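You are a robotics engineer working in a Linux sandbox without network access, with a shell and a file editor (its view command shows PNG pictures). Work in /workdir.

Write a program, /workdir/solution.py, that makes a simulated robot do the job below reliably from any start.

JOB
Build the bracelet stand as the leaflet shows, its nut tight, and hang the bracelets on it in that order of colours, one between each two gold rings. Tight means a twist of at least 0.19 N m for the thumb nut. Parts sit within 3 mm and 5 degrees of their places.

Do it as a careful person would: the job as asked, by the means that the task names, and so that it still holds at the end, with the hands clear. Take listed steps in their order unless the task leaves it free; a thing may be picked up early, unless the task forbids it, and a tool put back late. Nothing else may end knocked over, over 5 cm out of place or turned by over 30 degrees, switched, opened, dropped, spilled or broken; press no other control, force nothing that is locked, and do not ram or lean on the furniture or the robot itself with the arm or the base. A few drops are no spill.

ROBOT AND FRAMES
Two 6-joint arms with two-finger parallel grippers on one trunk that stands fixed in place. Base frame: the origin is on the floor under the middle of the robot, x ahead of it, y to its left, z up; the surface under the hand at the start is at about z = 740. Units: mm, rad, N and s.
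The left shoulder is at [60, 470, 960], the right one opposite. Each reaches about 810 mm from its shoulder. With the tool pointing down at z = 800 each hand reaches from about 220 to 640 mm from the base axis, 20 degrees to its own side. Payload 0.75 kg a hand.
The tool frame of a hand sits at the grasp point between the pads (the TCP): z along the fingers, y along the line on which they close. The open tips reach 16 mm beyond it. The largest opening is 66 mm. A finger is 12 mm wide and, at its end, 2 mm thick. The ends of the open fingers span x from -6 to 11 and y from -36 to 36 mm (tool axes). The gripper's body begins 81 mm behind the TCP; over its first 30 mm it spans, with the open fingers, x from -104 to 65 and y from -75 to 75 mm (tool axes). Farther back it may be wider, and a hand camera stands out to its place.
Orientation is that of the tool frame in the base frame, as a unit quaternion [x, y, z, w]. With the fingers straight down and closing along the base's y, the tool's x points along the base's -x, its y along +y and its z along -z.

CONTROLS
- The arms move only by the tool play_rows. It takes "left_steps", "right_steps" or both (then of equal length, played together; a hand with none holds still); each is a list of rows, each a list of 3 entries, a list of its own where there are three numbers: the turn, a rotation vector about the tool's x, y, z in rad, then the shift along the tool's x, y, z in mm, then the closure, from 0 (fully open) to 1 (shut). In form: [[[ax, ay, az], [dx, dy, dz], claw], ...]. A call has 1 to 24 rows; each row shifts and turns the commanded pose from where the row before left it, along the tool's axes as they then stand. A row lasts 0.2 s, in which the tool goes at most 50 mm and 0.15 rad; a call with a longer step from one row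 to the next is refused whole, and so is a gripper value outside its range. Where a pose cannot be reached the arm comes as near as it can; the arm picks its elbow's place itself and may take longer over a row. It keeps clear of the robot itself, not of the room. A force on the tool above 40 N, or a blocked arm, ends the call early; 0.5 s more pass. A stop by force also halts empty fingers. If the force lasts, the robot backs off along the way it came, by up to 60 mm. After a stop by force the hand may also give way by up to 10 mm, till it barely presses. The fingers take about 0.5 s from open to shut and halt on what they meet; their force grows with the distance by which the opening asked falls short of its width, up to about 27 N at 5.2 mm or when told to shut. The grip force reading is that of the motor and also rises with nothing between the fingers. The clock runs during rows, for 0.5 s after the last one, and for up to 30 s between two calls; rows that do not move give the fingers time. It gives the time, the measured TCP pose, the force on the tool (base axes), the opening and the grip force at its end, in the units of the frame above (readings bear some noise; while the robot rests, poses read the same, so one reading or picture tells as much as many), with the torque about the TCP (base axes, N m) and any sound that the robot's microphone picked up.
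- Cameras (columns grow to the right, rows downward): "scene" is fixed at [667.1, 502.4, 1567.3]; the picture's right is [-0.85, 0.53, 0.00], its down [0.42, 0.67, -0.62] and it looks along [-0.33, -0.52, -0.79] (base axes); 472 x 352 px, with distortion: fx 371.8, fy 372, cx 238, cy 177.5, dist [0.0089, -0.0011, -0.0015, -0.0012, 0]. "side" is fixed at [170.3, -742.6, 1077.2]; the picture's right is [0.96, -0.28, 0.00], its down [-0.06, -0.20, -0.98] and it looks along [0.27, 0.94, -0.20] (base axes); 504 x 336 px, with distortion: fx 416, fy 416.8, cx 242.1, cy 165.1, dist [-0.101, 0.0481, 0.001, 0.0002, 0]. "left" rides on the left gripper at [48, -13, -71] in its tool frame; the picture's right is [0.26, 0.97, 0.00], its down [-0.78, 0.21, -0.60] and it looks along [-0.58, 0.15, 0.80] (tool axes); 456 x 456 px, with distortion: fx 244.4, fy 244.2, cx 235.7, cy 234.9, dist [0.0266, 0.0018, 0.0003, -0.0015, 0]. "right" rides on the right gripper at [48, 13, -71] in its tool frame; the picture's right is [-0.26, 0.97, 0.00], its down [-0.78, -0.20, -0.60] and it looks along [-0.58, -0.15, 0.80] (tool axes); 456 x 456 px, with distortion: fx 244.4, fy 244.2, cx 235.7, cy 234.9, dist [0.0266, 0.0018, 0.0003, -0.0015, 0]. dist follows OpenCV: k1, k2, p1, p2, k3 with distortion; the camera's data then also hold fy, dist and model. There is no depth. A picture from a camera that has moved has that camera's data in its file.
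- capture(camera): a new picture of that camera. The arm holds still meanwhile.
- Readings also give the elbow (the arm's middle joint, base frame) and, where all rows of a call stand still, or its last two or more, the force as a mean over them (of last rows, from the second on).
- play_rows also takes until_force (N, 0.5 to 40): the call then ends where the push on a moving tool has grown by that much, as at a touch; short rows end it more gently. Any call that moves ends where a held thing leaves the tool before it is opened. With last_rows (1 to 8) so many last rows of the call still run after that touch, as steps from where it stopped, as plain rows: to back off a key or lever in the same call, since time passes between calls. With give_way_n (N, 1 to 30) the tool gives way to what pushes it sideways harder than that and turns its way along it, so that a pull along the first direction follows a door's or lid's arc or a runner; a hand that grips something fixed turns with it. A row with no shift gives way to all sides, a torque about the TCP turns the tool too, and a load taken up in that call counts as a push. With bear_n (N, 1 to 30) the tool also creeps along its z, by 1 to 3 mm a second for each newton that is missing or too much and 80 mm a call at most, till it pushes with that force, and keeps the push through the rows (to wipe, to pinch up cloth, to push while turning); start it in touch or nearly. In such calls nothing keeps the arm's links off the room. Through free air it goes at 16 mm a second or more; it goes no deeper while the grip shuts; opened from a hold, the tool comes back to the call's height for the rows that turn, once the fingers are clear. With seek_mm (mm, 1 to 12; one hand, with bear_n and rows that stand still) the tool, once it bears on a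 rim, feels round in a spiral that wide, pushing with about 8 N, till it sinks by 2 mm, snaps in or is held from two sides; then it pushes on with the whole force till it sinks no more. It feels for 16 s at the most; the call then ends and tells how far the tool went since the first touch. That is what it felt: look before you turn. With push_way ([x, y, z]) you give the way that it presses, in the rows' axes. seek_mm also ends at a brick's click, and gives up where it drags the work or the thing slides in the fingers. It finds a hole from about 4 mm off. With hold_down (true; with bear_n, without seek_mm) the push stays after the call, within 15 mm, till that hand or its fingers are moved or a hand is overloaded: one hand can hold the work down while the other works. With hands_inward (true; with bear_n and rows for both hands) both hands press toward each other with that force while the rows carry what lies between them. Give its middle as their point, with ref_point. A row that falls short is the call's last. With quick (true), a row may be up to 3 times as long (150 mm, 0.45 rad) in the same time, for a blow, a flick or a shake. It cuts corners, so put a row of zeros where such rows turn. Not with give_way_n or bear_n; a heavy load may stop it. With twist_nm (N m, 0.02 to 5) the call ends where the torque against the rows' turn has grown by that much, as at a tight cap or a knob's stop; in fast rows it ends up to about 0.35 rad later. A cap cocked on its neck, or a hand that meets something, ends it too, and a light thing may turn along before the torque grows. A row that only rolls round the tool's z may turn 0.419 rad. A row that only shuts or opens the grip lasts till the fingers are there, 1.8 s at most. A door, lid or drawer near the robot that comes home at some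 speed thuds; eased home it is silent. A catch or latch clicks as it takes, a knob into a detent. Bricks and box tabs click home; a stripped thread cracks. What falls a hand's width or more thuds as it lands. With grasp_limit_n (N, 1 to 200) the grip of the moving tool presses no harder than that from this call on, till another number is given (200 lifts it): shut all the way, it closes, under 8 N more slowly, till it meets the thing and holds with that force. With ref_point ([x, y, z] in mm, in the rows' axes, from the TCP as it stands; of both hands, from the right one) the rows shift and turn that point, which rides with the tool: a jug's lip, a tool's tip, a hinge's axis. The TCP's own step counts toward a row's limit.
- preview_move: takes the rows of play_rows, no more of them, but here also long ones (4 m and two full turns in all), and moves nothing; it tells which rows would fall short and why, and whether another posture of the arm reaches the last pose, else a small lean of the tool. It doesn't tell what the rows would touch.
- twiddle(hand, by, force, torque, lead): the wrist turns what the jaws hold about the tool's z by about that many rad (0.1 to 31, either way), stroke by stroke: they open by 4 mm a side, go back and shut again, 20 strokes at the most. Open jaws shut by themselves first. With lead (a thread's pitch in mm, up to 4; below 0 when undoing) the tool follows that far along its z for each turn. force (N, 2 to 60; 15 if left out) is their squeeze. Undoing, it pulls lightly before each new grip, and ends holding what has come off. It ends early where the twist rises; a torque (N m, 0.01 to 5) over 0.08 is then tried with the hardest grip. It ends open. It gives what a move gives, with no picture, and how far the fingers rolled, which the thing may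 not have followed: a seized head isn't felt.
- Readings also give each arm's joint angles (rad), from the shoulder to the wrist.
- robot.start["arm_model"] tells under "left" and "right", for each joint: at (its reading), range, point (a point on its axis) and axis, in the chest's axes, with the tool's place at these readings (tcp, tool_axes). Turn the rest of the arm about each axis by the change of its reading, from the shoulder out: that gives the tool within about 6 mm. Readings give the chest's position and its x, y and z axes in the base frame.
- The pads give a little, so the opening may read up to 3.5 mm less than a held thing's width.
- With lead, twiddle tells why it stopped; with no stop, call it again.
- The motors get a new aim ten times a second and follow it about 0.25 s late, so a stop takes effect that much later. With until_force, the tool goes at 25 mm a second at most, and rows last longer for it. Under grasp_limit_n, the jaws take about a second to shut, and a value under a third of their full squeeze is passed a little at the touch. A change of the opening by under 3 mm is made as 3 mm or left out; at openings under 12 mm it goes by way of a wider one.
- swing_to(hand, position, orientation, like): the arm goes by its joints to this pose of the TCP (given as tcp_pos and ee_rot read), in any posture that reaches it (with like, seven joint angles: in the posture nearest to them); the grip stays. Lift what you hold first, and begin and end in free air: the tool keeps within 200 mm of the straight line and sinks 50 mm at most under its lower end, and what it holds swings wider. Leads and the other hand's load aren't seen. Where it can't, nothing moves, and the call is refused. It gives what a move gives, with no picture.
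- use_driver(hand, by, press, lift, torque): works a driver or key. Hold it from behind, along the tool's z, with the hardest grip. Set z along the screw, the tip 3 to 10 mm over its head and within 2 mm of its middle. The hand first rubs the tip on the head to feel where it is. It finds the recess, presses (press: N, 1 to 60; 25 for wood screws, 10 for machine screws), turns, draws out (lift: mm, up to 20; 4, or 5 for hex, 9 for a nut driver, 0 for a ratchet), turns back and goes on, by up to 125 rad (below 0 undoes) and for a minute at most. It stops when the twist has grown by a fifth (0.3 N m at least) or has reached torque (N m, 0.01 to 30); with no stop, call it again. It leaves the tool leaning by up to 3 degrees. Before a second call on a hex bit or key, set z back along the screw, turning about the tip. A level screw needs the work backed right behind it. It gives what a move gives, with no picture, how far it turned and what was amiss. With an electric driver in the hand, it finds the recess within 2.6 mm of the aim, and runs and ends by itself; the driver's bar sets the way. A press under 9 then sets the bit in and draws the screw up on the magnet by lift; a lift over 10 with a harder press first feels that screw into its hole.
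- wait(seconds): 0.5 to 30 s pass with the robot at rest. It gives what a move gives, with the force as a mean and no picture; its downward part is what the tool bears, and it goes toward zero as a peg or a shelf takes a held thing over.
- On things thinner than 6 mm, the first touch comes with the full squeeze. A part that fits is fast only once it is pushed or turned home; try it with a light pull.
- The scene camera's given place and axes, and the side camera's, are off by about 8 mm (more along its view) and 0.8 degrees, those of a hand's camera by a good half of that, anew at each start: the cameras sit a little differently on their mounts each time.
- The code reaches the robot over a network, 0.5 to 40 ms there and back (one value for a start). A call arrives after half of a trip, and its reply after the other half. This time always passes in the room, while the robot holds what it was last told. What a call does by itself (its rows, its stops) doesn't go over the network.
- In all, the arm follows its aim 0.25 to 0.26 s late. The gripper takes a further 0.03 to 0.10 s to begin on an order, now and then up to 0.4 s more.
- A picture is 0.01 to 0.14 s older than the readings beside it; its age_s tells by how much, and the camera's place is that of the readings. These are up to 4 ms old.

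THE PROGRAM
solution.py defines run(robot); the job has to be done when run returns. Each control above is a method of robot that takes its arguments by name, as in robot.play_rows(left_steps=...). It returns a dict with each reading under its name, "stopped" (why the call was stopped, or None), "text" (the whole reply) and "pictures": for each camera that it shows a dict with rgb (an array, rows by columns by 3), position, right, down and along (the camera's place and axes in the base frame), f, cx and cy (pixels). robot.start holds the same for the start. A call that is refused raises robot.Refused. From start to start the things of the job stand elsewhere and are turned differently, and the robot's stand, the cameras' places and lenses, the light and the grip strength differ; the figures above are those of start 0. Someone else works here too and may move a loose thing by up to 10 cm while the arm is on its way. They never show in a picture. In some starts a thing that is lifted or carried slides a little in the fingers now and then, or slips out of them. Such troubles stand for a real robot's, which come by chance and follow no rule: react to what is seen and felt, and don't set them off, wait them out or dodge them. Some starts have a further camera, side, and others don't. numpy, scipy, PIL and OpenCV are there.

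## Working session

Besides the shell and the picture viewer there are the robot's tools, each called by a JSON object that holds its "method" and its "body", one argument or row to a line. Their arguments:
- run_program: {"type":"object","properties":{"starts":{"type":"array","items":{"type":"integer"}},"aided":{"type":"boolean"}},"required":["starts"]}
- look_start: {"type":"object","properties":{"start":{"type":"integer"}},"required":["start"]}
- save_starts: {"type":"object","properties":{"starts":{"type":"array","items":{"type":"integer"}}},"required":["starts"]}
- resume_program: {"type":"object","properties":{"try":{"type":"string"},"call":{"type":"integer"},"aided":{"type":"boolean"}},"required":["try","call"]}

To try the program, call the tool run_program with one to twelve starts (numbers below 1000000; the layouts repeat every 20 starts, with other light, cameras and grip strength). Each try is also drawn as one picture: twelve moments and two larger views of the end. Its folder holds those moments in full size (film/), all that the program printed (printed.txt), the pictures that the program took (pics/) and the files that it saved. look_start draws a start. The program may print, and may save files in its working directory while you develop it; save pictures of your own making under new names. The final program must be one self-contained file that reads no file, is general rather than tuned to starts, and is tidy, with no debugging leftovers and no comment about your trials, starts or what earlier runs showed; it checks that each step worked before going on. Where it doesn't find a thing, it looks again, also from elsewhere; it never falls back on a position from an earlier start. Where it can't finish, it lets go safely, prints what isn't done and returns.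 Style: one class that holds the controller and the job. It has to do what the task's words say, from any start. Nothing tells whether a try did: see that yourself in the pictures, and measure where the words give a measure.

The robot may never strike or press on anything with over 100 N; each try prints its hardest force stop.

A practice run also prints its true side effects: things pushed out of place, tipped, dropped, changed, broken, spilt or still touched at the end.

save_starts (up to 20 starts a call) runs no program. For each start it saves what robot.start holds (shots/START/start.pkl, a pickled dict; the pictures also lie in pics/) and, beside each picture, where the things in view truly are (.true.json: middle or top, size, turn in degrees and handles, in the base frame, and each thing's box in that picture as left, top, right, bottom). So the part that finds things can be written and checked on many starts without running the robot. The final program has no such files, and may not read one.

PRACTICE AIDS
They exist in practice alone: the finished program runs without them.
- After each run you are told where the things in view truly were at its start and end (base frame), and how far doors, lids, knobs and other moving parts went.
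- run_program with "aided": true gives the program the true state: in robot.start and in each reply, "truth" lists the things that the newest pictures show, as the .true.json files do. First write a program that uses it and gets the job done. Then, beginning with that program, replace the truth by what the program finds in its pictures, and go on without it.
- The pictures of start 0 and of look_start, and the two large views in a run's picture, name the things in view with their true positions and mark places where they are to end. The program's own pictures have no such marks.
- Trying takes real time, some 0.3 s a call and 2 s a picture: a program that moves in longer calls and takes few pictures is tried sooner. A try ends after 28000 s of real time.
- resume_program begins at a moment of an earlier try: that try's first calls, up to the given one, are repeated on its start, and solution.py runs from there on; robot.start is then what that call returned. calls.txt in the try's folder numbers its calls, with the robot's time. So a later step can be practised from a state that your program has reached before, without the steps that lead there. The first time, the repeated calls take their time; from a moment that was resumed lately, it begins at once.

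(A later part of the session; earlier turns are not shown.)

View /workdir/v/m_scene0.png

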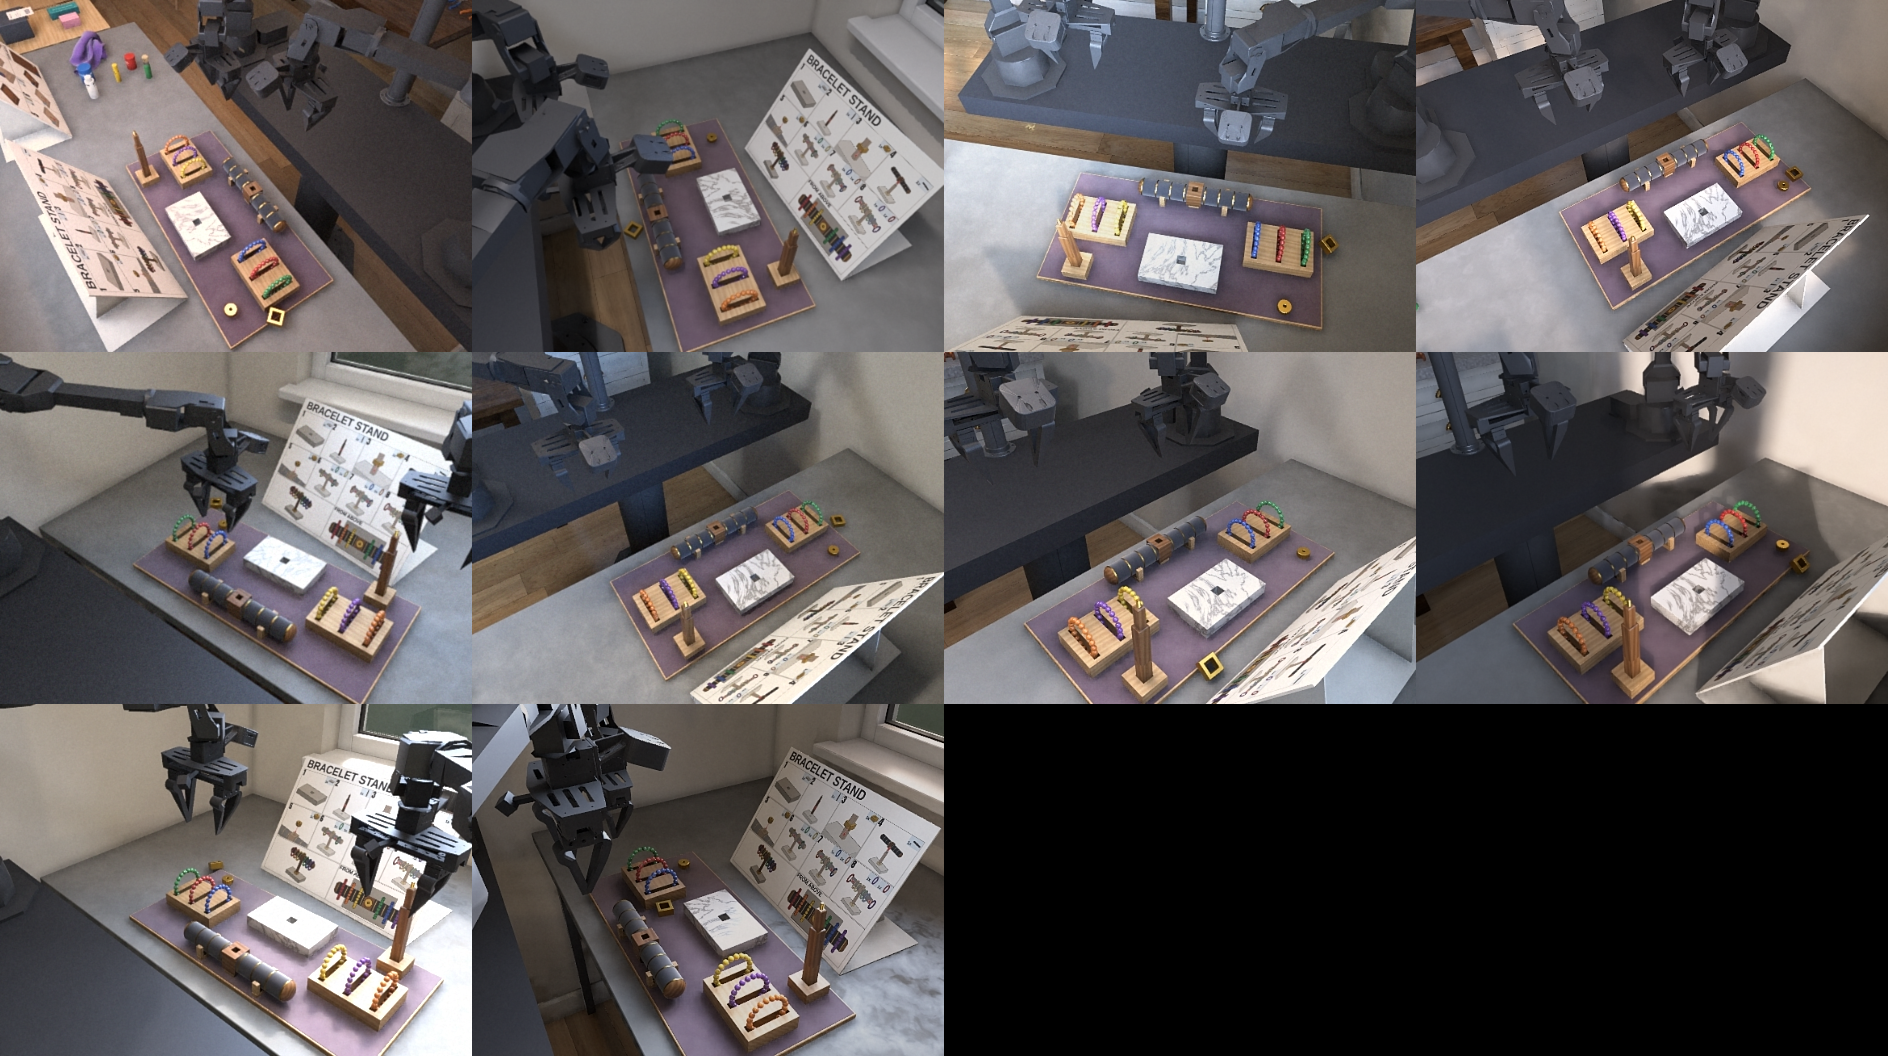

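View /workdir/v/m_side0.png

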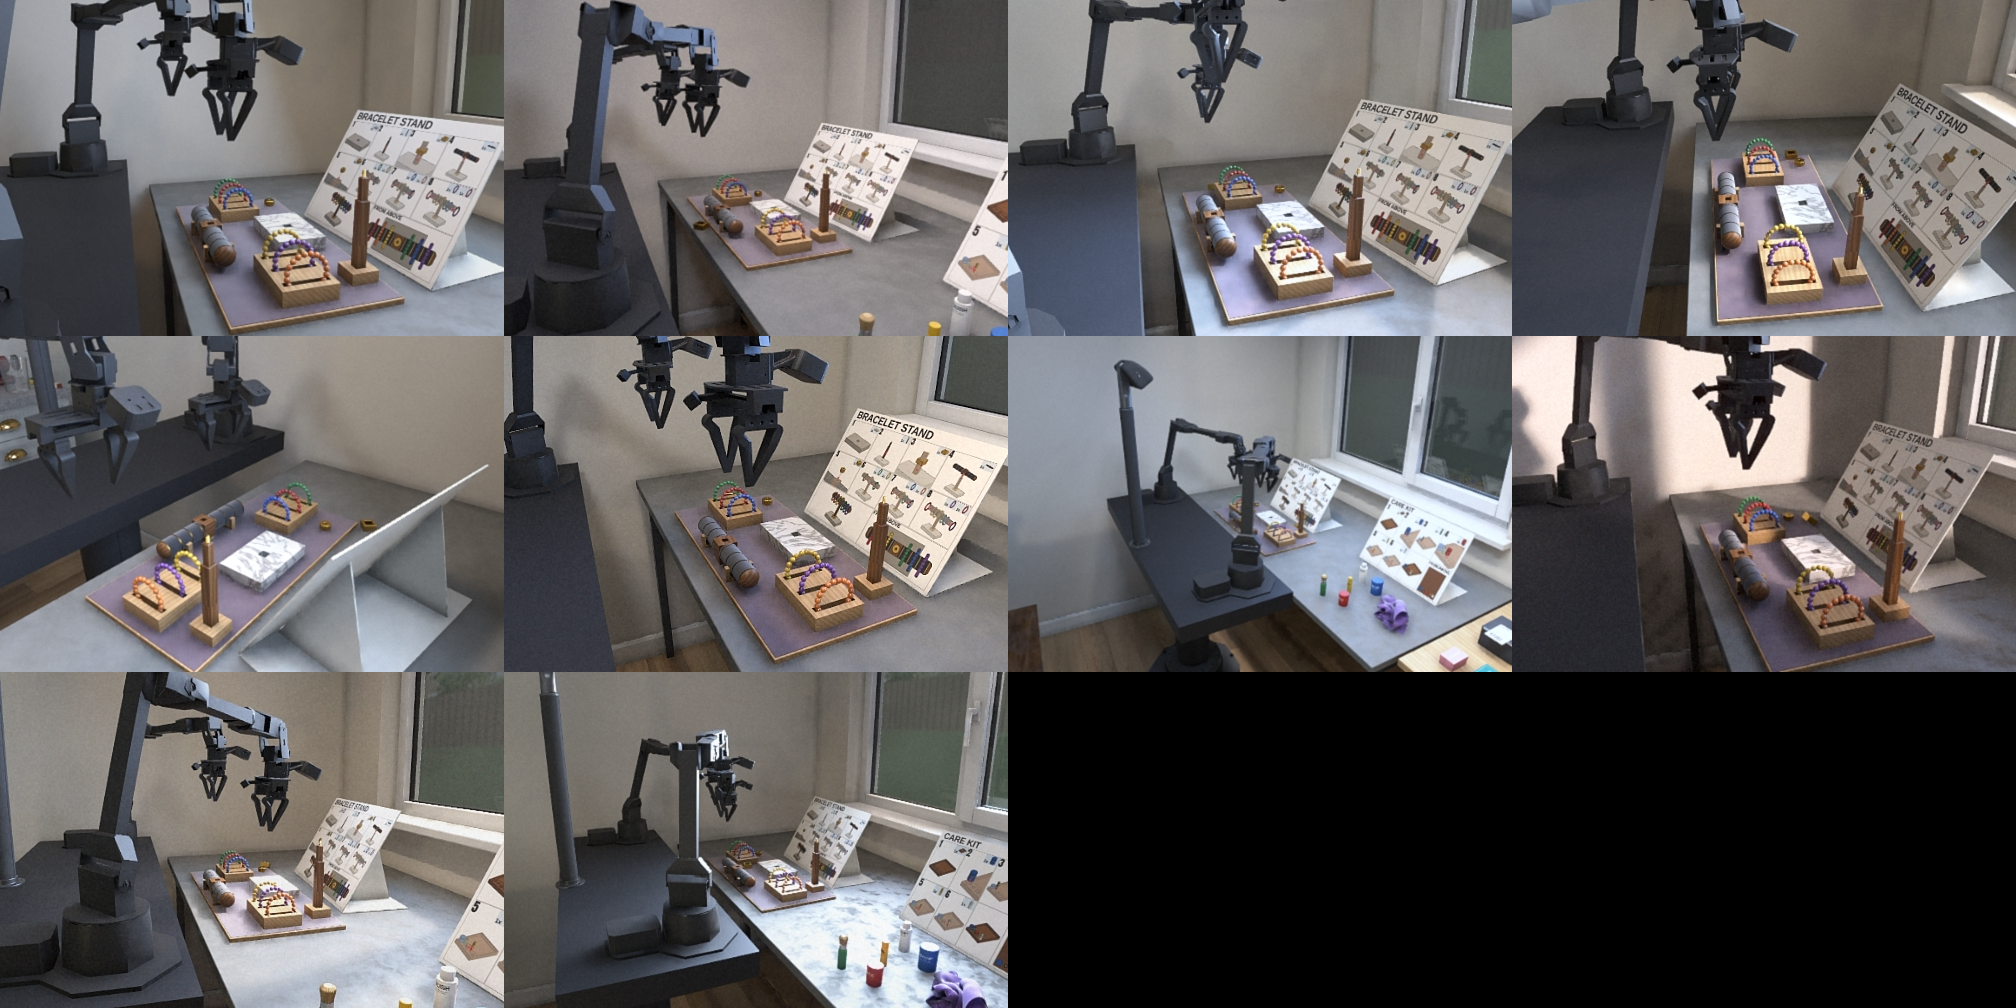

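View /workdir/v/m_scene1.png

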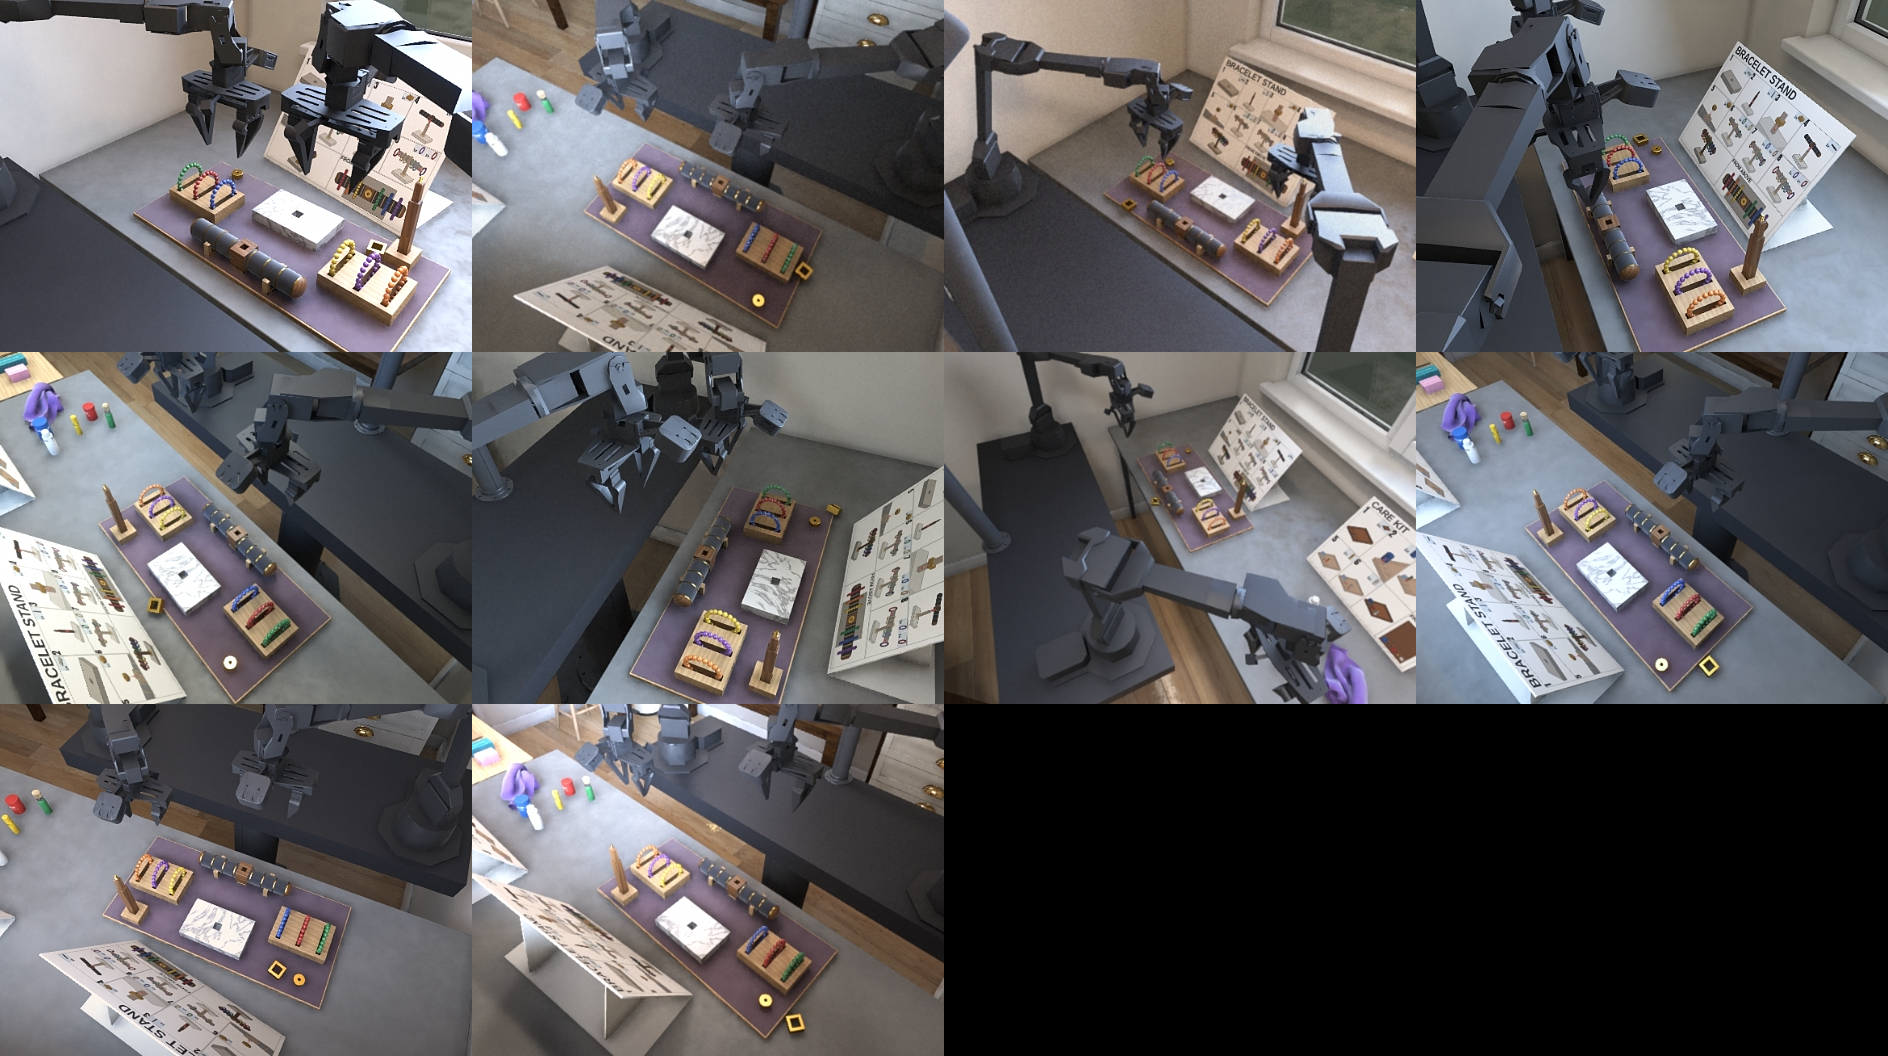

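View /workdir/v/m_left0.png

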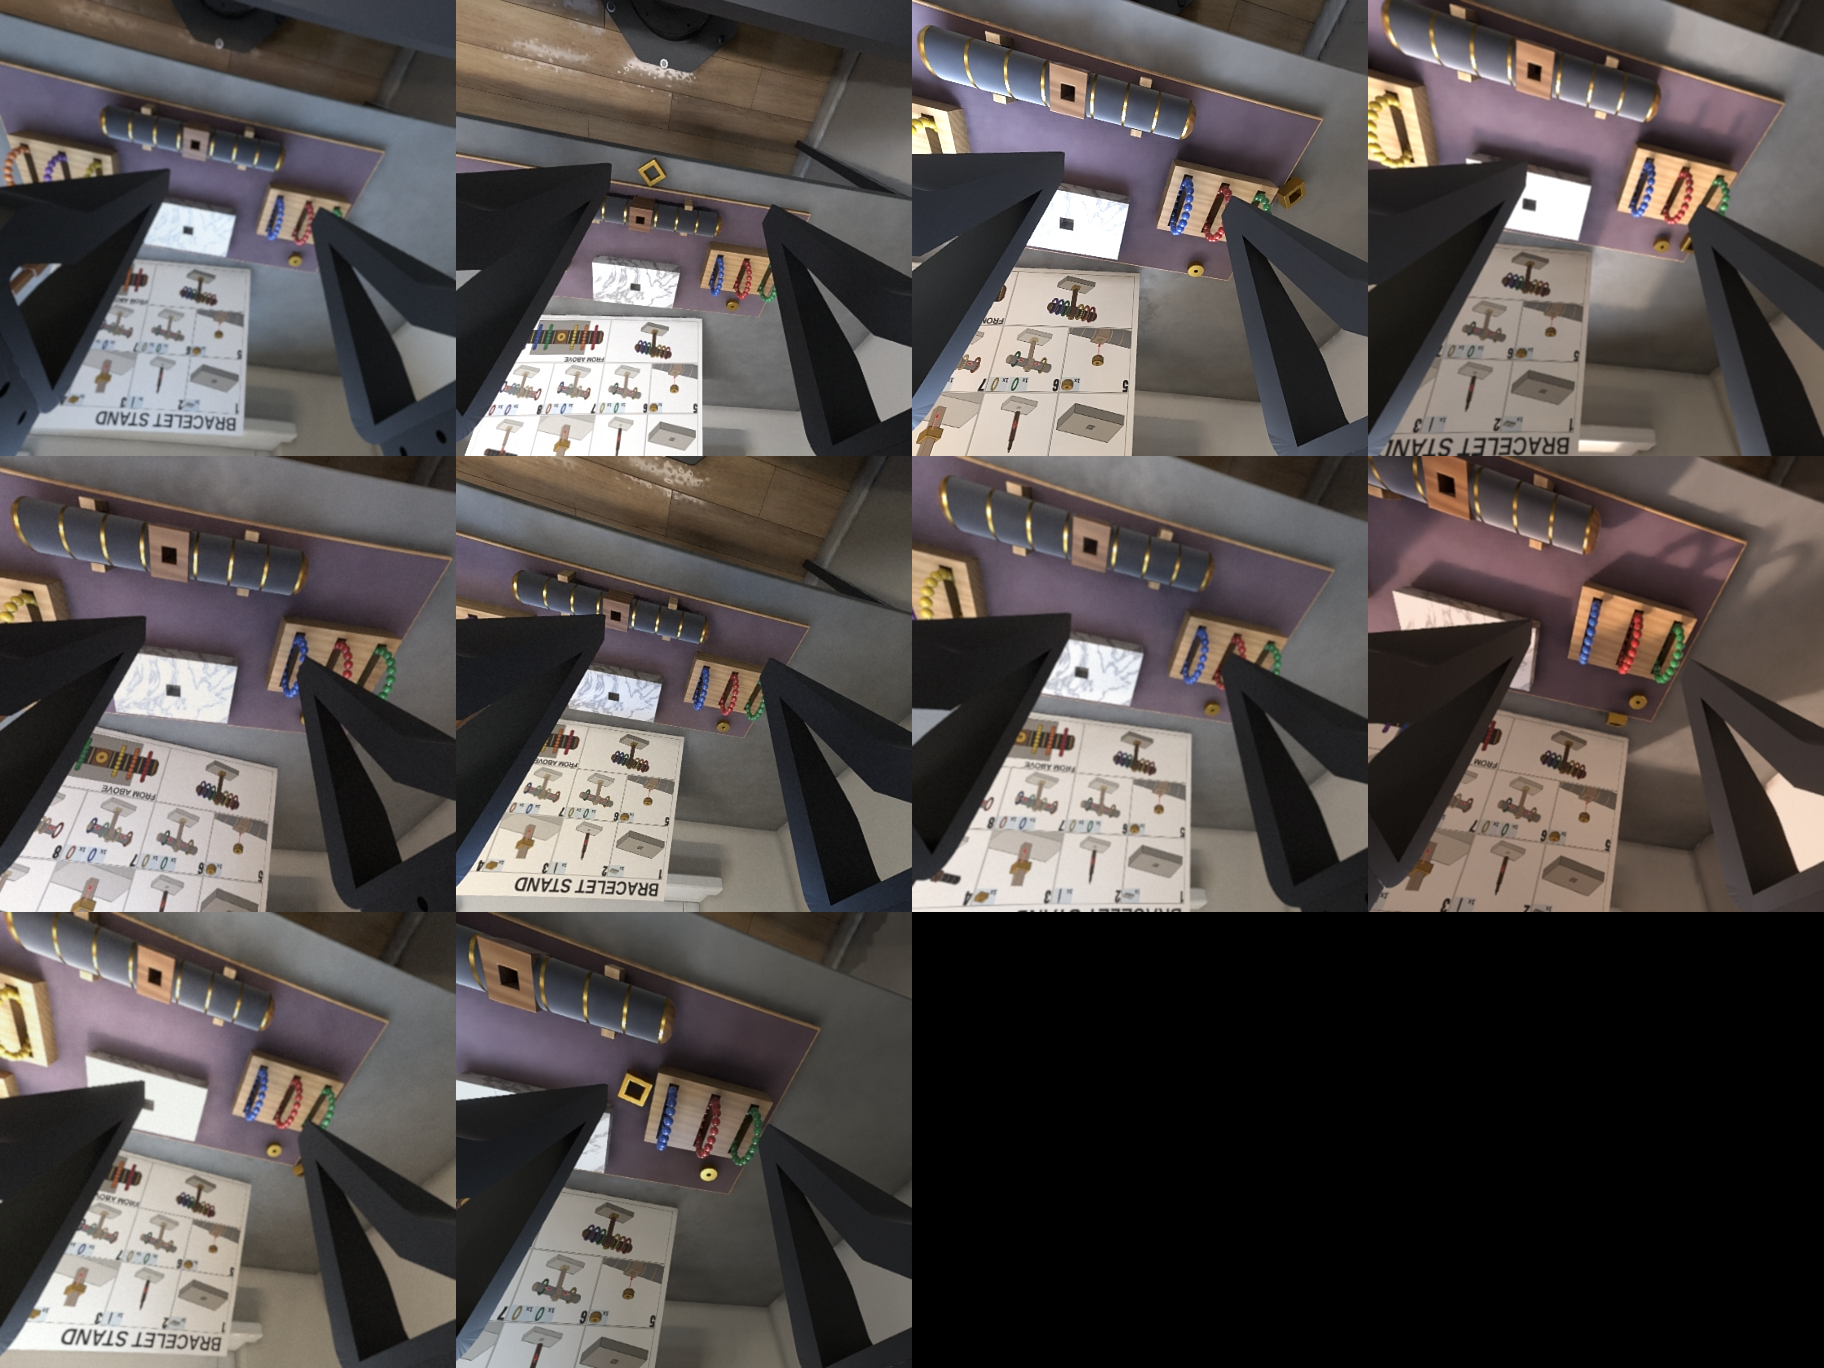

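```bash
mkdir -p /workdir/dev && cd /workdir && cat > dev/xlib.py <<'E'
import numpy as np, pickle, time
from scipy.spatial.transform import Rotation as Rot
def rotv(v): return Rot.from_rotvec(v).as_matrix()
def logr(R): return Rot.from_matrix(R).as_rotvec()
DOWN=np.diag([-1.,1.,-1.])
def ori(yaw=0,pitch=0,roll=0):
    """degrees; pitch leans the fingers forward (along yaw), roll about tool z"""
    return rotv([0,0,np.radians(yaw)])@rotv([0,-np.radians(pitch),0])@DOWN@rotv([0,0,np.radians(roll)])
class X:
    def __init__(s,robot):
        s.r=robot; s.last=robot.start; s.log=[]
        s.cmd={h:s.pose(h) for h in ('left','right')}
        s.grip={'left':0.,'right':0.}
        s.n=0
    def pose(s,h): return np.array(s.last[h+'_tcp_pos'],float),Rot.from_quat(s.last[h+'_ee_rot']).as_matrix()
    def rec(s,r,tag=''):
        if 'left_tcp_pos' in r: s.last=r
        s.log.append((tag,r)); return r
    def rows(s,h,p,R,step=30,astep=0.12,hold=0,frm=None):
        p0,R0=frm or s.cmd[h]; p=np.array(p,float)
        w=logr(R0.T@R); n=int(max(1,np.ceil(np.linalg.norm(p-p0)/step),np.ceil(np.linalg.norm(w)/astep)))
        rows=[]
        for i in range(n):
            Ri=R0@rotv(w*i/n)
            rows.append([(w/n).tolist(),(Ri.T@(p-p0)/n).tolist(),s.grip[h]])
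        rows+=[[[0,0,0],[0,0,0],s.grip[h]]]*hold
        return rows
    def go(s,h,p,R,step=30,astep=0.12,hold=0,**kw):
        rows=s.rows(h,p,R,step,astep,hold)
        for i in range(0,len(rows),24):
            r=s.rec(s.r.play_rows(**{h+'_steps':rows[i:i+24]},**kw),'go')
            if r['stopped']: print('STOPPED',r['stopped']); break
        s.cmd[h]=(np.array(p,float),R)
        pm,Rm=s.pose(h)
        print(h,'go',np.round(p,1),'err',np.round(pm-p,1),np.round(np.degrees(logr(Rm@R.T)),2),'F',r[h+'_force'],'t',r['clock'])
        return r
    def cap(s,c,tag=''):
        r=s.rec(s.r.capture(camera=c),'cap '+c+' '+tag); return r
    def save(s,name='log.pkl'):
        pickle.dump((s.r.start,s.log),open(name,'wb'))
E
cat > dev/e1.py <<'E'
def run(robot):
    import os
    print(os.getcwd(), os.listdir('.'), os.path.exists('/workdir/dev'))
    print([a for a in dir(robot) if not a.startswith('_')])
    x=X(robot)
    r=x.go('left',[400,150,1000],ori(0,30)); print(r['text']); print(list(r.keys()), list(r['pictures'].keys()))
    r=x.cap('left'); print(r['text']); print(list(r.keys()))
    x.go('left',[560,120,1000],ori(-5,65)); x.cap('left')
    x.go('left',[610,130,990],ori(-5,70)); x.cap('left')
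    x.go('left',[610,40,990],ori(-5,70)); x.cap('left')
    x.go('left',[590,130,920],ori(-5,70)); x.cap('left')
    x.go('left',[590,40,920],ori(-5,70)); x.cap('left')
    x.go('left',[570,130,870],ori(-5,65)); x.cap('left')
    x.go('left',[570,20,870],ori(-5,65)); x.cap('left')
    x.go('left',[400,250,1000],ori(0,30))
    x.go('right',[450,-80,1050],ori(10,50)); x.cap('right')
    x.go('right',[610,-60,1000],ori(10,70)); x.cap('right')
    x.go('right',[600,-70,990],ori(0,50)); x.cap('right')
    x.go('right',[600,-130,1010],ori(0,60)); x.cap('right')
    x.go('right',[450,-80,1050],ori(10,50))
    x.save()
E
cat dev/xlib.py dev/e1.py > solution.py
```

```text
(no output)
```

{"method": "run_program", "body": {
  "starts": [3],
  "aided": true
}}

```text
start 3: the program ran to its end; ended at 22 s after 26 calls; force stops 0; side effects: none; picture: runs/003_start3/film.png
truly, at the start (base frame, mm): square post middle [538.0, -175.0, 846.0], turned -90.0 degrees; square sleeve middle [521.0, 312.0, 760.0], turned 178.0 degrees; velvet bar middle [330.0, 35.0, 780.0], turned -90.0 degrees; bead bracelet middle [427.0, 230.0, 792.0], turned -172.0 degrees; bead bracelet middle [427.0, -210.0, 792.0], turned -172.0 degrees; bead bracelet middle [427.0, -110.0, 792.0], turned -172.0 degrees; bead bracelet middle [427.0, 280.0, 792.0], turned -172.0 degrees; bead bracelet middle [427.0, 180.0, 792.0], turned -172.0 degrees; bead bracelet middle [427.0, -160.0, 792.0], turned -172.0 degrees; thumb nut middle [535.0, 260.0, 760.0], turned 90.0 degrees; bracelet board middle [435.0, 35.0, 761.0], turned -90.0 degrees; marble foot middle [495.0, 35.0, 765.0], turned -90.0 degrees; bracelet stand leaflet middle [712.0, -48.0, 873.0], turned -84.0 degrees
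truly, at the end (base frame, mm): square post middle [538.0, -175.0, 846.0], turned -90.0 degrees; square sleeve middle [521.0, 312.0, 760.0], turned 178.0 degrees; velvet bar middle [330.0, 35.0, 780.0], turned -90.0 degrees; bead bracelet middle [427.0, 230.0, 792.0], turned -172.0 degrees; bead bracelet middle [427.0, -210.0, 792.0], turned -172.0 degrees; bead bracelet middle [427.0, -110.0, 792.0], turned -172.0 degrees; bead bracelet middle [427.0, 280.0, 792.0], turned -172.0 degrees; bead bracelet middle [427.0, 180.0, 792.0], turned -172.0 degrees; bead bracelet middle [427.0, -160.0, 792.0], turned -172.0 degrees; thumb nut middle [535.0, 260.0, 760.0], turned 90.0 degrees; marble foot middle [495.0, 35.0, 765.0], turned -90.0 degrees; bracelet board middle [435.0, 35.0, 761.0], turned -90.0 degrees; bracelet stand leaflet middle [712.0, -48.0, 873.0], turned -84.0 degrees
  150 1000] err [-0.6 -0.3 -5.5] [0.52 1.04 0.26] F [3.9, -5.8, 0.3] t 1.5
clock: 1.5
left_tcp_pos: [399.4, 149.7, 994.5]
left_ee_rot: [-0.001, 0.968, 0.005, 0.25]
left_force: [3.9, -5.8, 0.3]
left_moment: [0.05, 0.08, 0.05]
left_gripper_width: 66.0
left_finger_force: 0.0
left_joint angles: [0.925, 0.183, 0.0, 1.641, -0.468, 1.056, 1.107]
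left_elbow: [128.0, 380.3, 1244.1]
right_tcp_pos: [309.8, -169.0, 1060.1]
right_ee_rot: [-0.003, 1.0, -0.005, -0.006]
right_force: [-0.9, -0.6, -1.0]
right_moment: [0.09, -0.12, -0.01]
right_gripper_width: 66.0
right_finger_force: 0.1
right_joint angles: [0.876, 0.119, 0.0, 1.422, 0.003, 1.616, 0.871]
right_elbow: [119.9, -397.0, 1251.0]
left joints allow a turn about the tool's z of: [4.189, -1.92]
chest position: [0.1, 0.1, 959.9]
chest axes: [[1.0, 0.0, 0.0], [0.0, 1.0, 0.0], [0.0, 0.0, 1.0]]
['stopped', 'text', 'clock', 'left_tcp_pos', 'left_ee_rot', 'left_force', 'left_moment', 'left_gripper_width', 'left_finger_force', 'left_joint angles', 'left_elbow', 'right_tcp_pos', 'right_ee_rot', 'right_force', 'right_moment', 'right_gripper_width', 'right_finger_force', 'right_joint angles', 'right_elbow', "left joints allow a turn about the tool's z of", 'chest position', 'chest axes', 'truth', 'pictures'] []
taken
['stopped', 'text', 'taken', 'truth', 'pictures']
left go [ 560  120 1000] err [-2.6  1.2 -1.1] [-0.42  0.69  0.37] F [-3.3, 3.9, 0.7] t 3.2
left go [610 130 990] err [-2.   3.4 -0.8] [-0.38  0.57  0.38] F [-4.7, 4.3, 1.8] t 4.2
left go [610  40 990] err [-2.1 -0.2 -0.5] [-0.12  0.14 -0.41] F [-5.6, 6.3, -0.5] t 5.3
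left go [590 130 920] err [  0.3   1.  -13.5] [0.24 1.02 0.52] F [5.0, -4.6, -4.0] t 6.6
left go [590  40 920] err [-2.   1.2 -0.6] [-0.03  0.14 -0.34] F [-4.5, 6.0, 1.8] t 7.8
left go [570 130 870] err [  0.7   0.1 -12.8] [0.8  0.89 0.18] F [3.6, -5.3, -5.3] t 9.2
left go [570  20 870] err [-0.7  1.9  1.4] [-0.07  0.26 -0.21] F [-3.7, 5.7, 2.0] t 10.5
left go [ 400  250 1000] err [ 1.3 -1.1 -3.8] [-0.17 -0.02  0.19] F [3.4, -4.4, 0.1] t 13.2
right go [ 450  -80 1050] err [-0.5 -0.2  5.5] [ 0.62 -0.04 -0.47] F [-0.7, 0.0, 2.4] t 15.4
right go [ 610  -60 1000] err [-2.  -2.6 -0.7] [-0.08  0.6  -0.35] F [-5.6, -5.2, 1.0] t 17.2
right go [600 -70 990] err [-1.7  0.7  1.2] [-0.1   0.2   0.21] F [-6.9, -7.4, -1.4] t 18.7
right go [ 600 -130 1010] err [  1.4   1.7 -15.2] [-0.34  1.43 -0.33] F [6.5, 6.6, -2.0] t 19.8
right go [ 450  -80 1050] err [ 0.3  3.7 -8. ] [-0.78  0.3   0.03] F [3.2, 6.3, -0.1] t 21.5
```

```bash
cd /workdir; ls -R runs/003_start3 | head -80; head -5 runs/003_start3/printed.txt; cat runs/003_start3/calls.txt | head; python3 - <<'E'
from PIL import Image
import glob
fs=sorted(glob.glob('/workdir/runs/003_start3/pics/*.png'))
fs=[f for f in fs if '000_' not in f]
M=Image.new('RGB',(456*4,456*3))
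for i,f in enumerate(fs[:12]): M.paste(Image.open(f).rotate(180),((i%4)*456,(i//4)*456))
M.save('/workdir/v/a.png')
E
```

```text
runs/003_start3:
calls.txt
film
film.png
log.pkl
pics
printed.txt
solution.py

runs/003_start3/film:
00_0s.png
01_0s.png
02_5s.png
03_5s.png
04_5s.png
05_11s.png
06_11s.png
07_17s.png
08_17s.png
09_17s.png
10_22s.png
11_22s.png

runs/003_start3/pics:
000_left.json
000_left.png
000_right.json
000_right.png
000_scene.json
000_scene.png
000_side.json
000_side.png
002_left.json
002_left.png
004_left.json
004_left.png
006_left.json
006_left.png
009_left.json
009_left.png
011_left.json
011_left.png
013_left.json
013_left.png
015_left.json
015_left.png
018_left.json
018_left.png
021_right.json
021_right.png
024_right.json
024_right.png
026_right.json
026_right.png
028_right.json
028_right.png
/workdir/runs/003_start3 ['.link', 'solution.py', 'printed.txt', 'pics'] True
['Refused', 'start']
left go [ 400  150 1000] err [-0.6 -0.3 -5.5] [0.52 1.04 0.26] F [3.9, -5.8, 0.3] t 1.5
clock: 1.5
left_tcp_pos: [399.4, 149.7, 994.5]
1 1.5 s play_rows
2 1.5 s capture
3 3.2 s play_rows
4 3.3 s capture
5 4.2 s play_rows
6 4.2 s capture
7 5.3 s play_rows
8 5.3 s capture
9 6.6 s play_rows
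10 6.6 s capture
```

View /workdir/v/a.png

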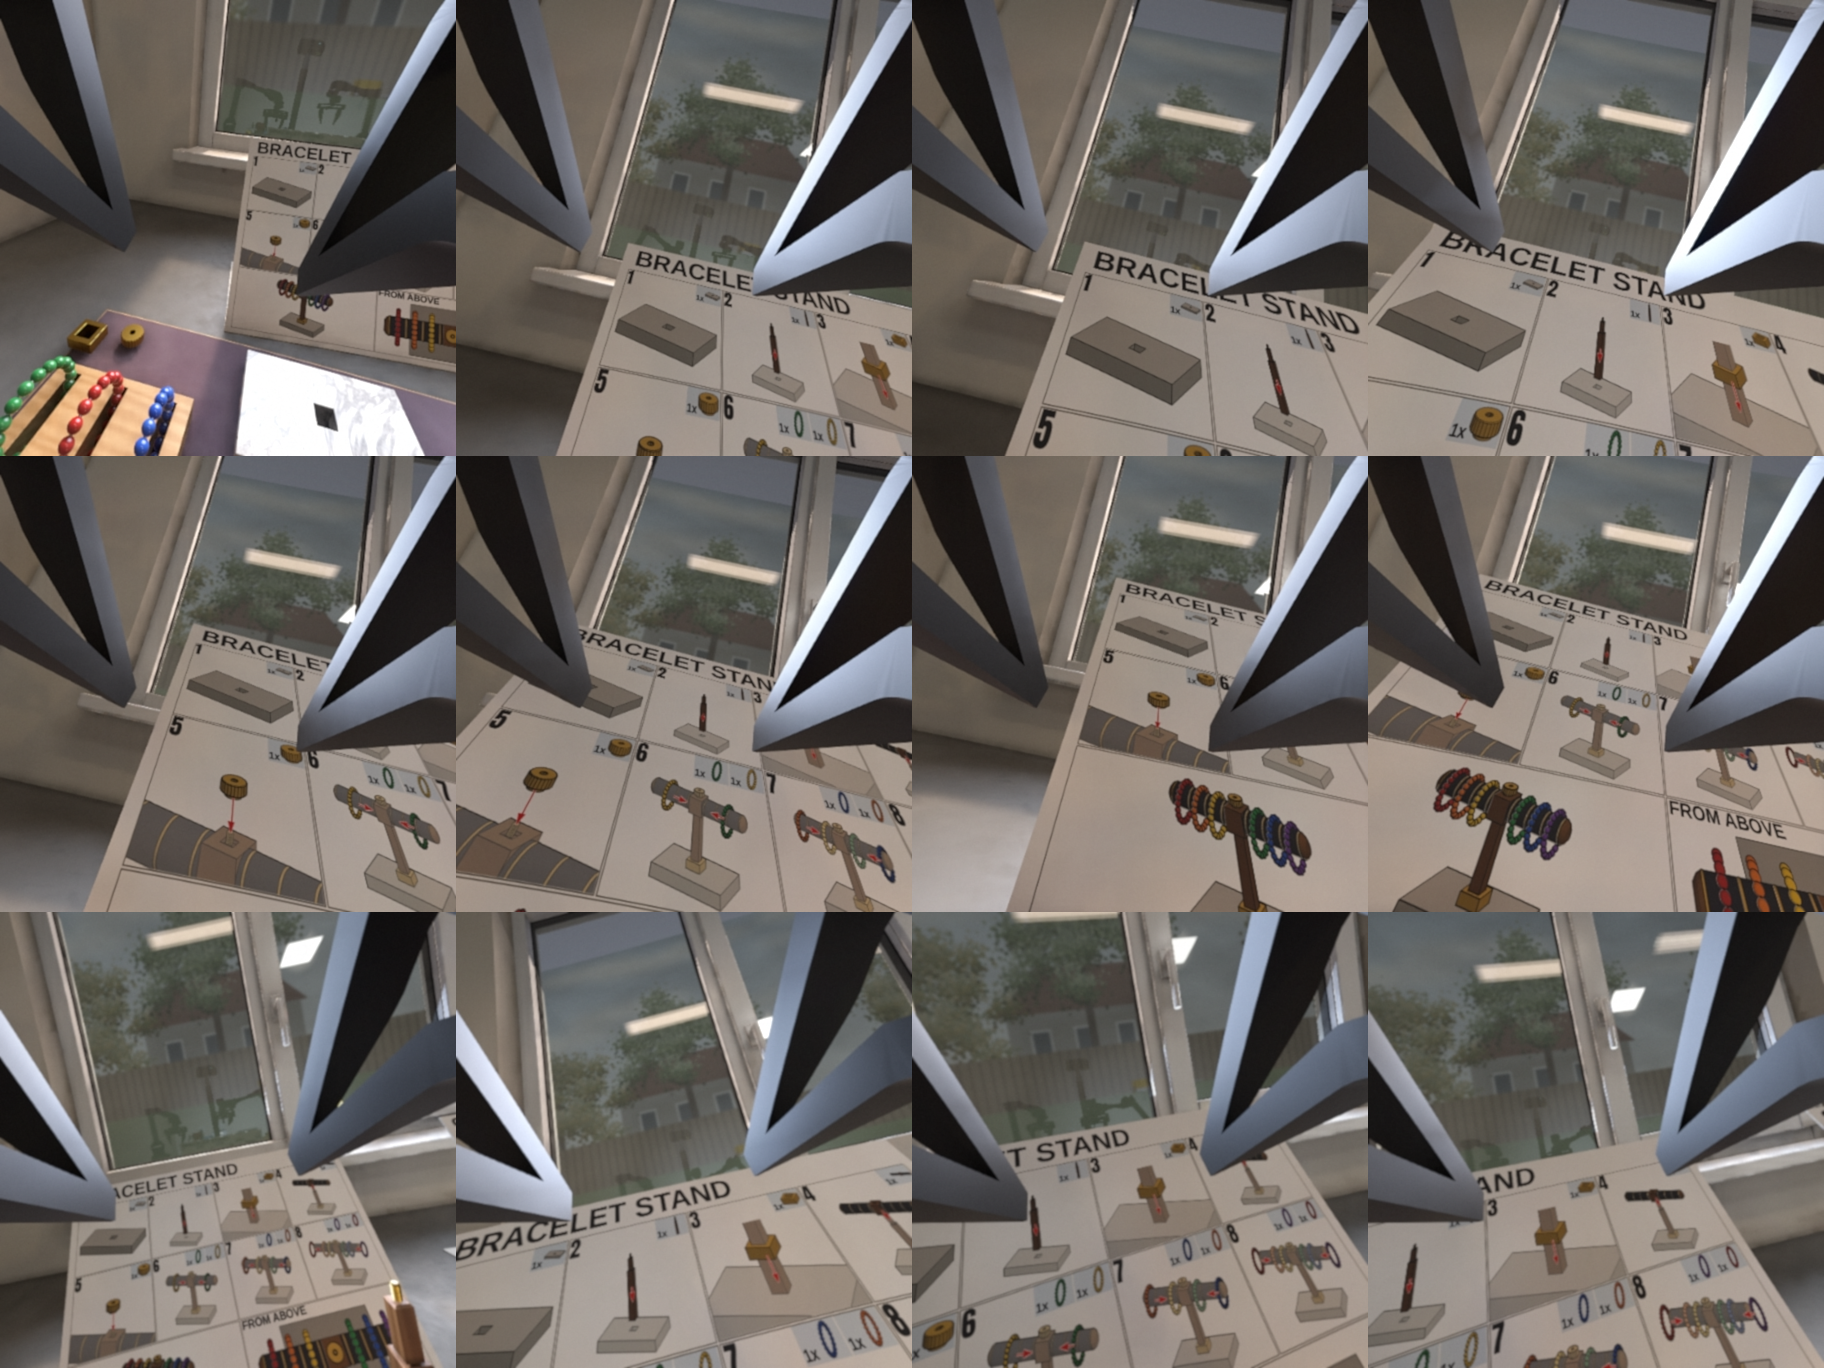

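View /workdir/runs/003_start3/film.png

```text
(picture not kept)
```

```bash
cd /workdir && cat > dev/kin.py <<'E'
import numpy as np
from scipy.spatial.transform import Rotation as Rot
def Rz(a): c,s=np.cos(a),np.sin(a); return np.array([[c,-s,0],[s,c,0],[0,0,1.]])
def Ry(a): c,s=np.cos(a),np.sin(a); return np.array([[c,0,s],[0,1.,0],[-s,0,c]])
SH={'left':np.array([60,470,960.]),'right':np.array([60,-470,960.])}
SG={'left':np.array([-1,1,1,-1,1,-1.]),'right':np.ones(6)}
LT=199.8
QLO=np.array([-3.054,-1.815,0.035,-3.054,-1.8326,-3.054]); QHI=np.array([3.054,1.2217,3.106,3.054,2.199,3.054])
def q6(h,r): return np.array(r[h+'_joint angles'])[[0,1,3,4,5,6]]*SG[h]
def fk(h,q,full=False):
    R0=Rz(q[0]); R1=R0@Ry(q[1]); R2=R1@Ry(q[2]); R3=R2@Rz(q[3]); R4=R3@Ry(q[4]); R5=R4@Rz(q[5])
    e=SH[h]+R1@[60,0,300.]; w=e+R2[:,2]*300; p=w+R5[:,2]*LT
    if full:
        ax=np.array([[0,0,1.],R0[:,1],R0[:,1],R2[:,2],R3[:,1],R5[:,2]]); pt=np.array([SH[h],SH[h],e,w,w,w])
        return p,R5,ax,pt
    return p,R5
def jac(h,q):
    p,R,ax,pt=fk(h,q,True)
    return np.vstack([np.cross(ax,p-pt).T,ax.T])
def ik(h,p,R,near=None,maxr=603):
    w=np.array(p)-R[:,2]*LT-SH[h]; r=np.hypot(w[0],w[1]); d=np.hypot(r,w[2]); L1=np.hypot(60,300)
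    if d>maxr: return None
    q0=np.arctan2(w[1],w[0]); a=np.arctan2(r,w[2]); b=np.arccos((L1**2+d*d-300**2)/(2*L1*d)); c=np.arccos((300**2+d*d-L1**2)/(2*300*d))
    q1=a-b-np.arctan2(60,300); q2=a+c-q1
    M=(Rz(q0)@Ry(q1+q2)).T@R
    q4=np.arccos(np.clip(M[2,2],-1,1)); q3=np.arctan2(M[1,2],M[0,2]); q5=np.arctan2(M[2,1],-M[2,0])
    wrap=lambda x:(x+np.pi)%(2*np.pi)-np.pi
    s=[np.array([q0,q1,q2,q3,q4,q5]),np.array([q0,q1,q2,wrap(q3+np.pi),-q4,wrap(q5+np.pi)])]
    if near is not None: s.sort(key=lambda q:np.abs(q-near).sum())
    q=s[0]
    if np.any(q<QLO) or np.any(q>QHI): return None
    return q
E
python3 - <<'E'
import sys; sys.path.insert(0,'dev')
from kin import *; import pickle
st,log=pickle.load(open('runs/003_start3/log.pkl','rb'))
for t,r in log:
    if t=='go':
        for h in ['left','right']:
            q=q6(h,r); p,R=fk(h,q); Rm=Rot.from_quat(r[h+'_ee_rot']).as_matrix()
            qi=ik(h,r[h+'_tcp_pos'],Rm,q,606)
            print(h,np.round(R.T@(p-r[h+'_tcp_pos']),2),np.round(np.degrees(Rot.from_matrix(R@Rm.T).as_rotvec()),2),np.round(qi-q,4))
print(log[1][1]['truth'])
E
```

```text
left [-0.05 -0.16  0.58] [0.04 0.06 0.03] [-0.0005 -0.0021  0.0016  0.0006 -0.0006 -0.0005]
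right [-0.7   0.49  0.17] [ 0.01  0.01 -0.05] [ 0.0007 -0.0029  0.0032 -0.0002 -0.0003 -0.0002]
left [-0.25  0.34  0.79] [ 0.07 -0.08  0.01] [-0.0014 -0.0017  0.0015 -0.0025  0.0004  0.0003]
right [-0.7   0.49  0.17] [ 0.01  0.01 -0.05] [ 0.0007 -0.0029  0.0032 -0.0002 -0.0003 -0.0002]
left [-0.45 -0.04  0.26] [-0.01 -0.07  0.05] [-0.0001 -0.001   0.0021 -0.0004 -0.0009  0.    ]
right [-0.7   0.49  0.17] [ 0.01  0.01 -0.05] [ 0.0007 -0.0029  0.0032 -0.0002 -0.0003 -0.0002]
left [ 0.92 -0.14  0.37] [0.12 0.13 0.09] [ 0.0005 -0.0029  0.0037  0.0043 -0.003  -0.0047]
right [-0.7   0.5   0.27] [ 0.01  0.01 -0.05] [ 0.0007 -0.0029  0.0028 -0.0002  0.     -0.0002]
left [ 0.13 -0.81  0.2 ] [ 0.06  0.05 -0.2 ] [ 0.0001 -0.0008  0.0016 -0.0004  0.0031 -0.0022]
right [-0.8   0.49  0.27] [ 0.01  0.01 -0.05] [ 0.0009 -0.0031  0.0031 -0.0002 -0.0001 -0.    ]
left [ 1.16 -0.36  0.54] [ 0.11  0.07 -0.13] [-0.0002 -0.0023  0.0009 -0.0003  0.0022 -0.0015]
right [-0.8   0.49  0.27] [ 0.01  0.01 -0.05] [ 0.0009 -0.0031  0.0031 -0.0002 -0.0001 -0.    ]
left [ 0.77 -0.1   0.37] [ 0.17  0.07 -0.02] [ 0.0003 -0.002   0.0016  0.0027 -0.0002 -0.0045]
right [-0.8   0.49  0.27] [ 0.01  0.01 -0.05] [ 0.0009 -0.0031  0.0031 -0.0002 -0.0001 -0.    ]
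left [-0.01 -1.1  -0.29] [-0.01  0.06 -0.12] [ 0.0011 -0.0008  0.0029  0.0035  0.0009 -0.0042]
right [-0.8   0.49  0.27] [ 0.01  0.01 -0.05] [ 0.0009 -0.0031  0.0031 -0.0002 -0.0001 -0.    ]
left [-0.85 -0.34 -0.33] [-0.1   0.03  0.02] [-0.0012 -0.0009  0.0037  0.003  -0.0013 -0.0027]
right [-0.8   0.49  0.27] [ 0.01  0.01 -0.05] [ 0.0009 -0.0031  0.0031 -0.0002 -0.0001 -0.    ]
left [-0.97 -0.35 -0.39] [ 0.06 -0.08 -0.1 ] [-0.     -0.001   0.0035 -0.0006 -0.0015 -0.0025]
right [-0.16 -0.04  0.19] [-0.09 -0.01 -0.12] [-0.0003 -0.0018  0.0026  0.0009 -0.0033 -0.0004]
left [-1.02 -0.35 -0.48] [ 0.06 -0.08 -0.1 ] [-0.     -0.0009  0.0038 -0.0005 -0.0018 -0.0027]
right [0.35 0.41 0.31] [-0.09  0.03 -0.06] [-0.0008 -0.0026  0.0037 -0.0029 -0.0025  0.0037]
left [-1.02 -0.35 -0.48] [ 0.06 -0.08 -0.1 ] [-0.     -0.0009  0.0038 -0.0005 -0.0018 -0.0027]
right [ 0.07 -0.35  0.77] [-0.12  0.05  0.03] [ 0.0011 -0.002   0.0022 -0.0009 -0.0007  0.0032]
left [-1.02 -0.35 -0.48] [ 0.06 -0.08 -0.1 ] [-0.     -0.0009  0.0038 -0.0005 -0.0018 -0.0027]
right [0.03 0.09 0.45] [-0.06  0.04 -0.14] [-0.0003 -0.0029  0.0045 -0.0017 -0.0038  0.0018]
left [-1.02 -0.35 -0.48] [ 0.06 -0.08 -0.1 ] [-0.     -0.0009  0.0038 -0.0005 -0.0018 -0.0027]
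right [-0.25  0.21  0.25] [-0.03 -0.02  0.07] [ 0.0004 -0.001   0.0015 -0.0005  0.0005  0.002 ]
[{'name': 'square post', 'centre': [538.0, -175.0, 846.0], 'size': [18.0, 18.0, 185.0], 'yaw': -90.0, 'tilt': 0, 'foot_top_z': [754.0, 939.0]}, {'name': 'square sleeve', 'centre': [521.0, 312.0, 760.0], 'size': [32.0, 32.0, 16.0], 'yaw': 178.0, 'tilt': 0, 'foot_top_z': [752.0, 768.0]}, {'name': 'velvet bar', 'centre': [330.0, 35.0, 780.0], 'size': [260.0, 40.0, 40.0], 'yaw': -90.0, 'tilt': 0, 'foot_top_z': [760.0, 800.0]}, {'name': 'bead bracelet', 'centre': [427.0, 230.0, 792.0], 'size': [75.0, 75.0, 10.0], 'yaw': -172.0, 'tilt': 90, 'foot_top_z': [754.0, 829.0]}, {'name': 'bead bracelet', 'centre': [427.0, -210.0, 792.0], 'size': [75.0, 75.0, 10.0], 'yaw': -172.0, 'tilt': 90, 'foot_top_z': [754.0, 829.0]}, {'name': 'bead bracelet', 'centre': [427.0, -110.0, 792.0], 'size': [75.0, 75.0, 10.0], 'yaw': -172.0, 'tilt': 90, 'foot_top_z': [754.0, 829.0]}, {'name': 'bead bracelet', 'centre': [427.0, 280.0, 792.0], 'size': [75.0, 75.0, 10.0], 'yaw': -172.0, 'tilt': 90, 'foot_top_z': [754.0, 829.0]}, {'name': 'bead bracelet', 'centre': [427.0, 180.0, 792.0], 'size': [75.0, 75.0, 10.0], 'yaw': -172.0, 'tilt': 90, 'foot_top_z': [754.0, 829.0]}, {'name': 'bead bracelet', 'centre': [427.0, -160.0, 792.0], 'size': [75.0, 75.0, 10.0], 'yaw': -172.0, 'tilt': 90, 'foot_top_z': [754.0, 829.0]}, {'name': 'thumb nut', 'centre': [535.0, 260.0, 760.0], 'size': [27.0, 26.0, 16.0], 'yaw': 90.0, 'tilt': 0, 'foot_top_z': [752.0, 768.0]}, {'name': 'marble foot', 'centre': [495.0, 35.0, 765.0], 'size': [160.0, 100.0, 26.0], 'yaw': -90.0, 'tilt': 0, 'foot_top_z': [752.0, 778.0]}, {'name': 'bracelet board', 'centre': [435.0, 35.0, 761.0], 'size': [580.0, 280.0, 42.0], 'yaw': -90.0, 'tilt': 0, 'foot_top_z':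 [740.0, 782.0]}, {'name': 'bracelet stand leaflet', 'centre': [712.0, -48.0, 873.0], 'size': [420.0, 193.0, 265.0], 'yaw': -84.0, 'tilt': 0, 'foot_top_z': [740.0, 1005.0]}]
```

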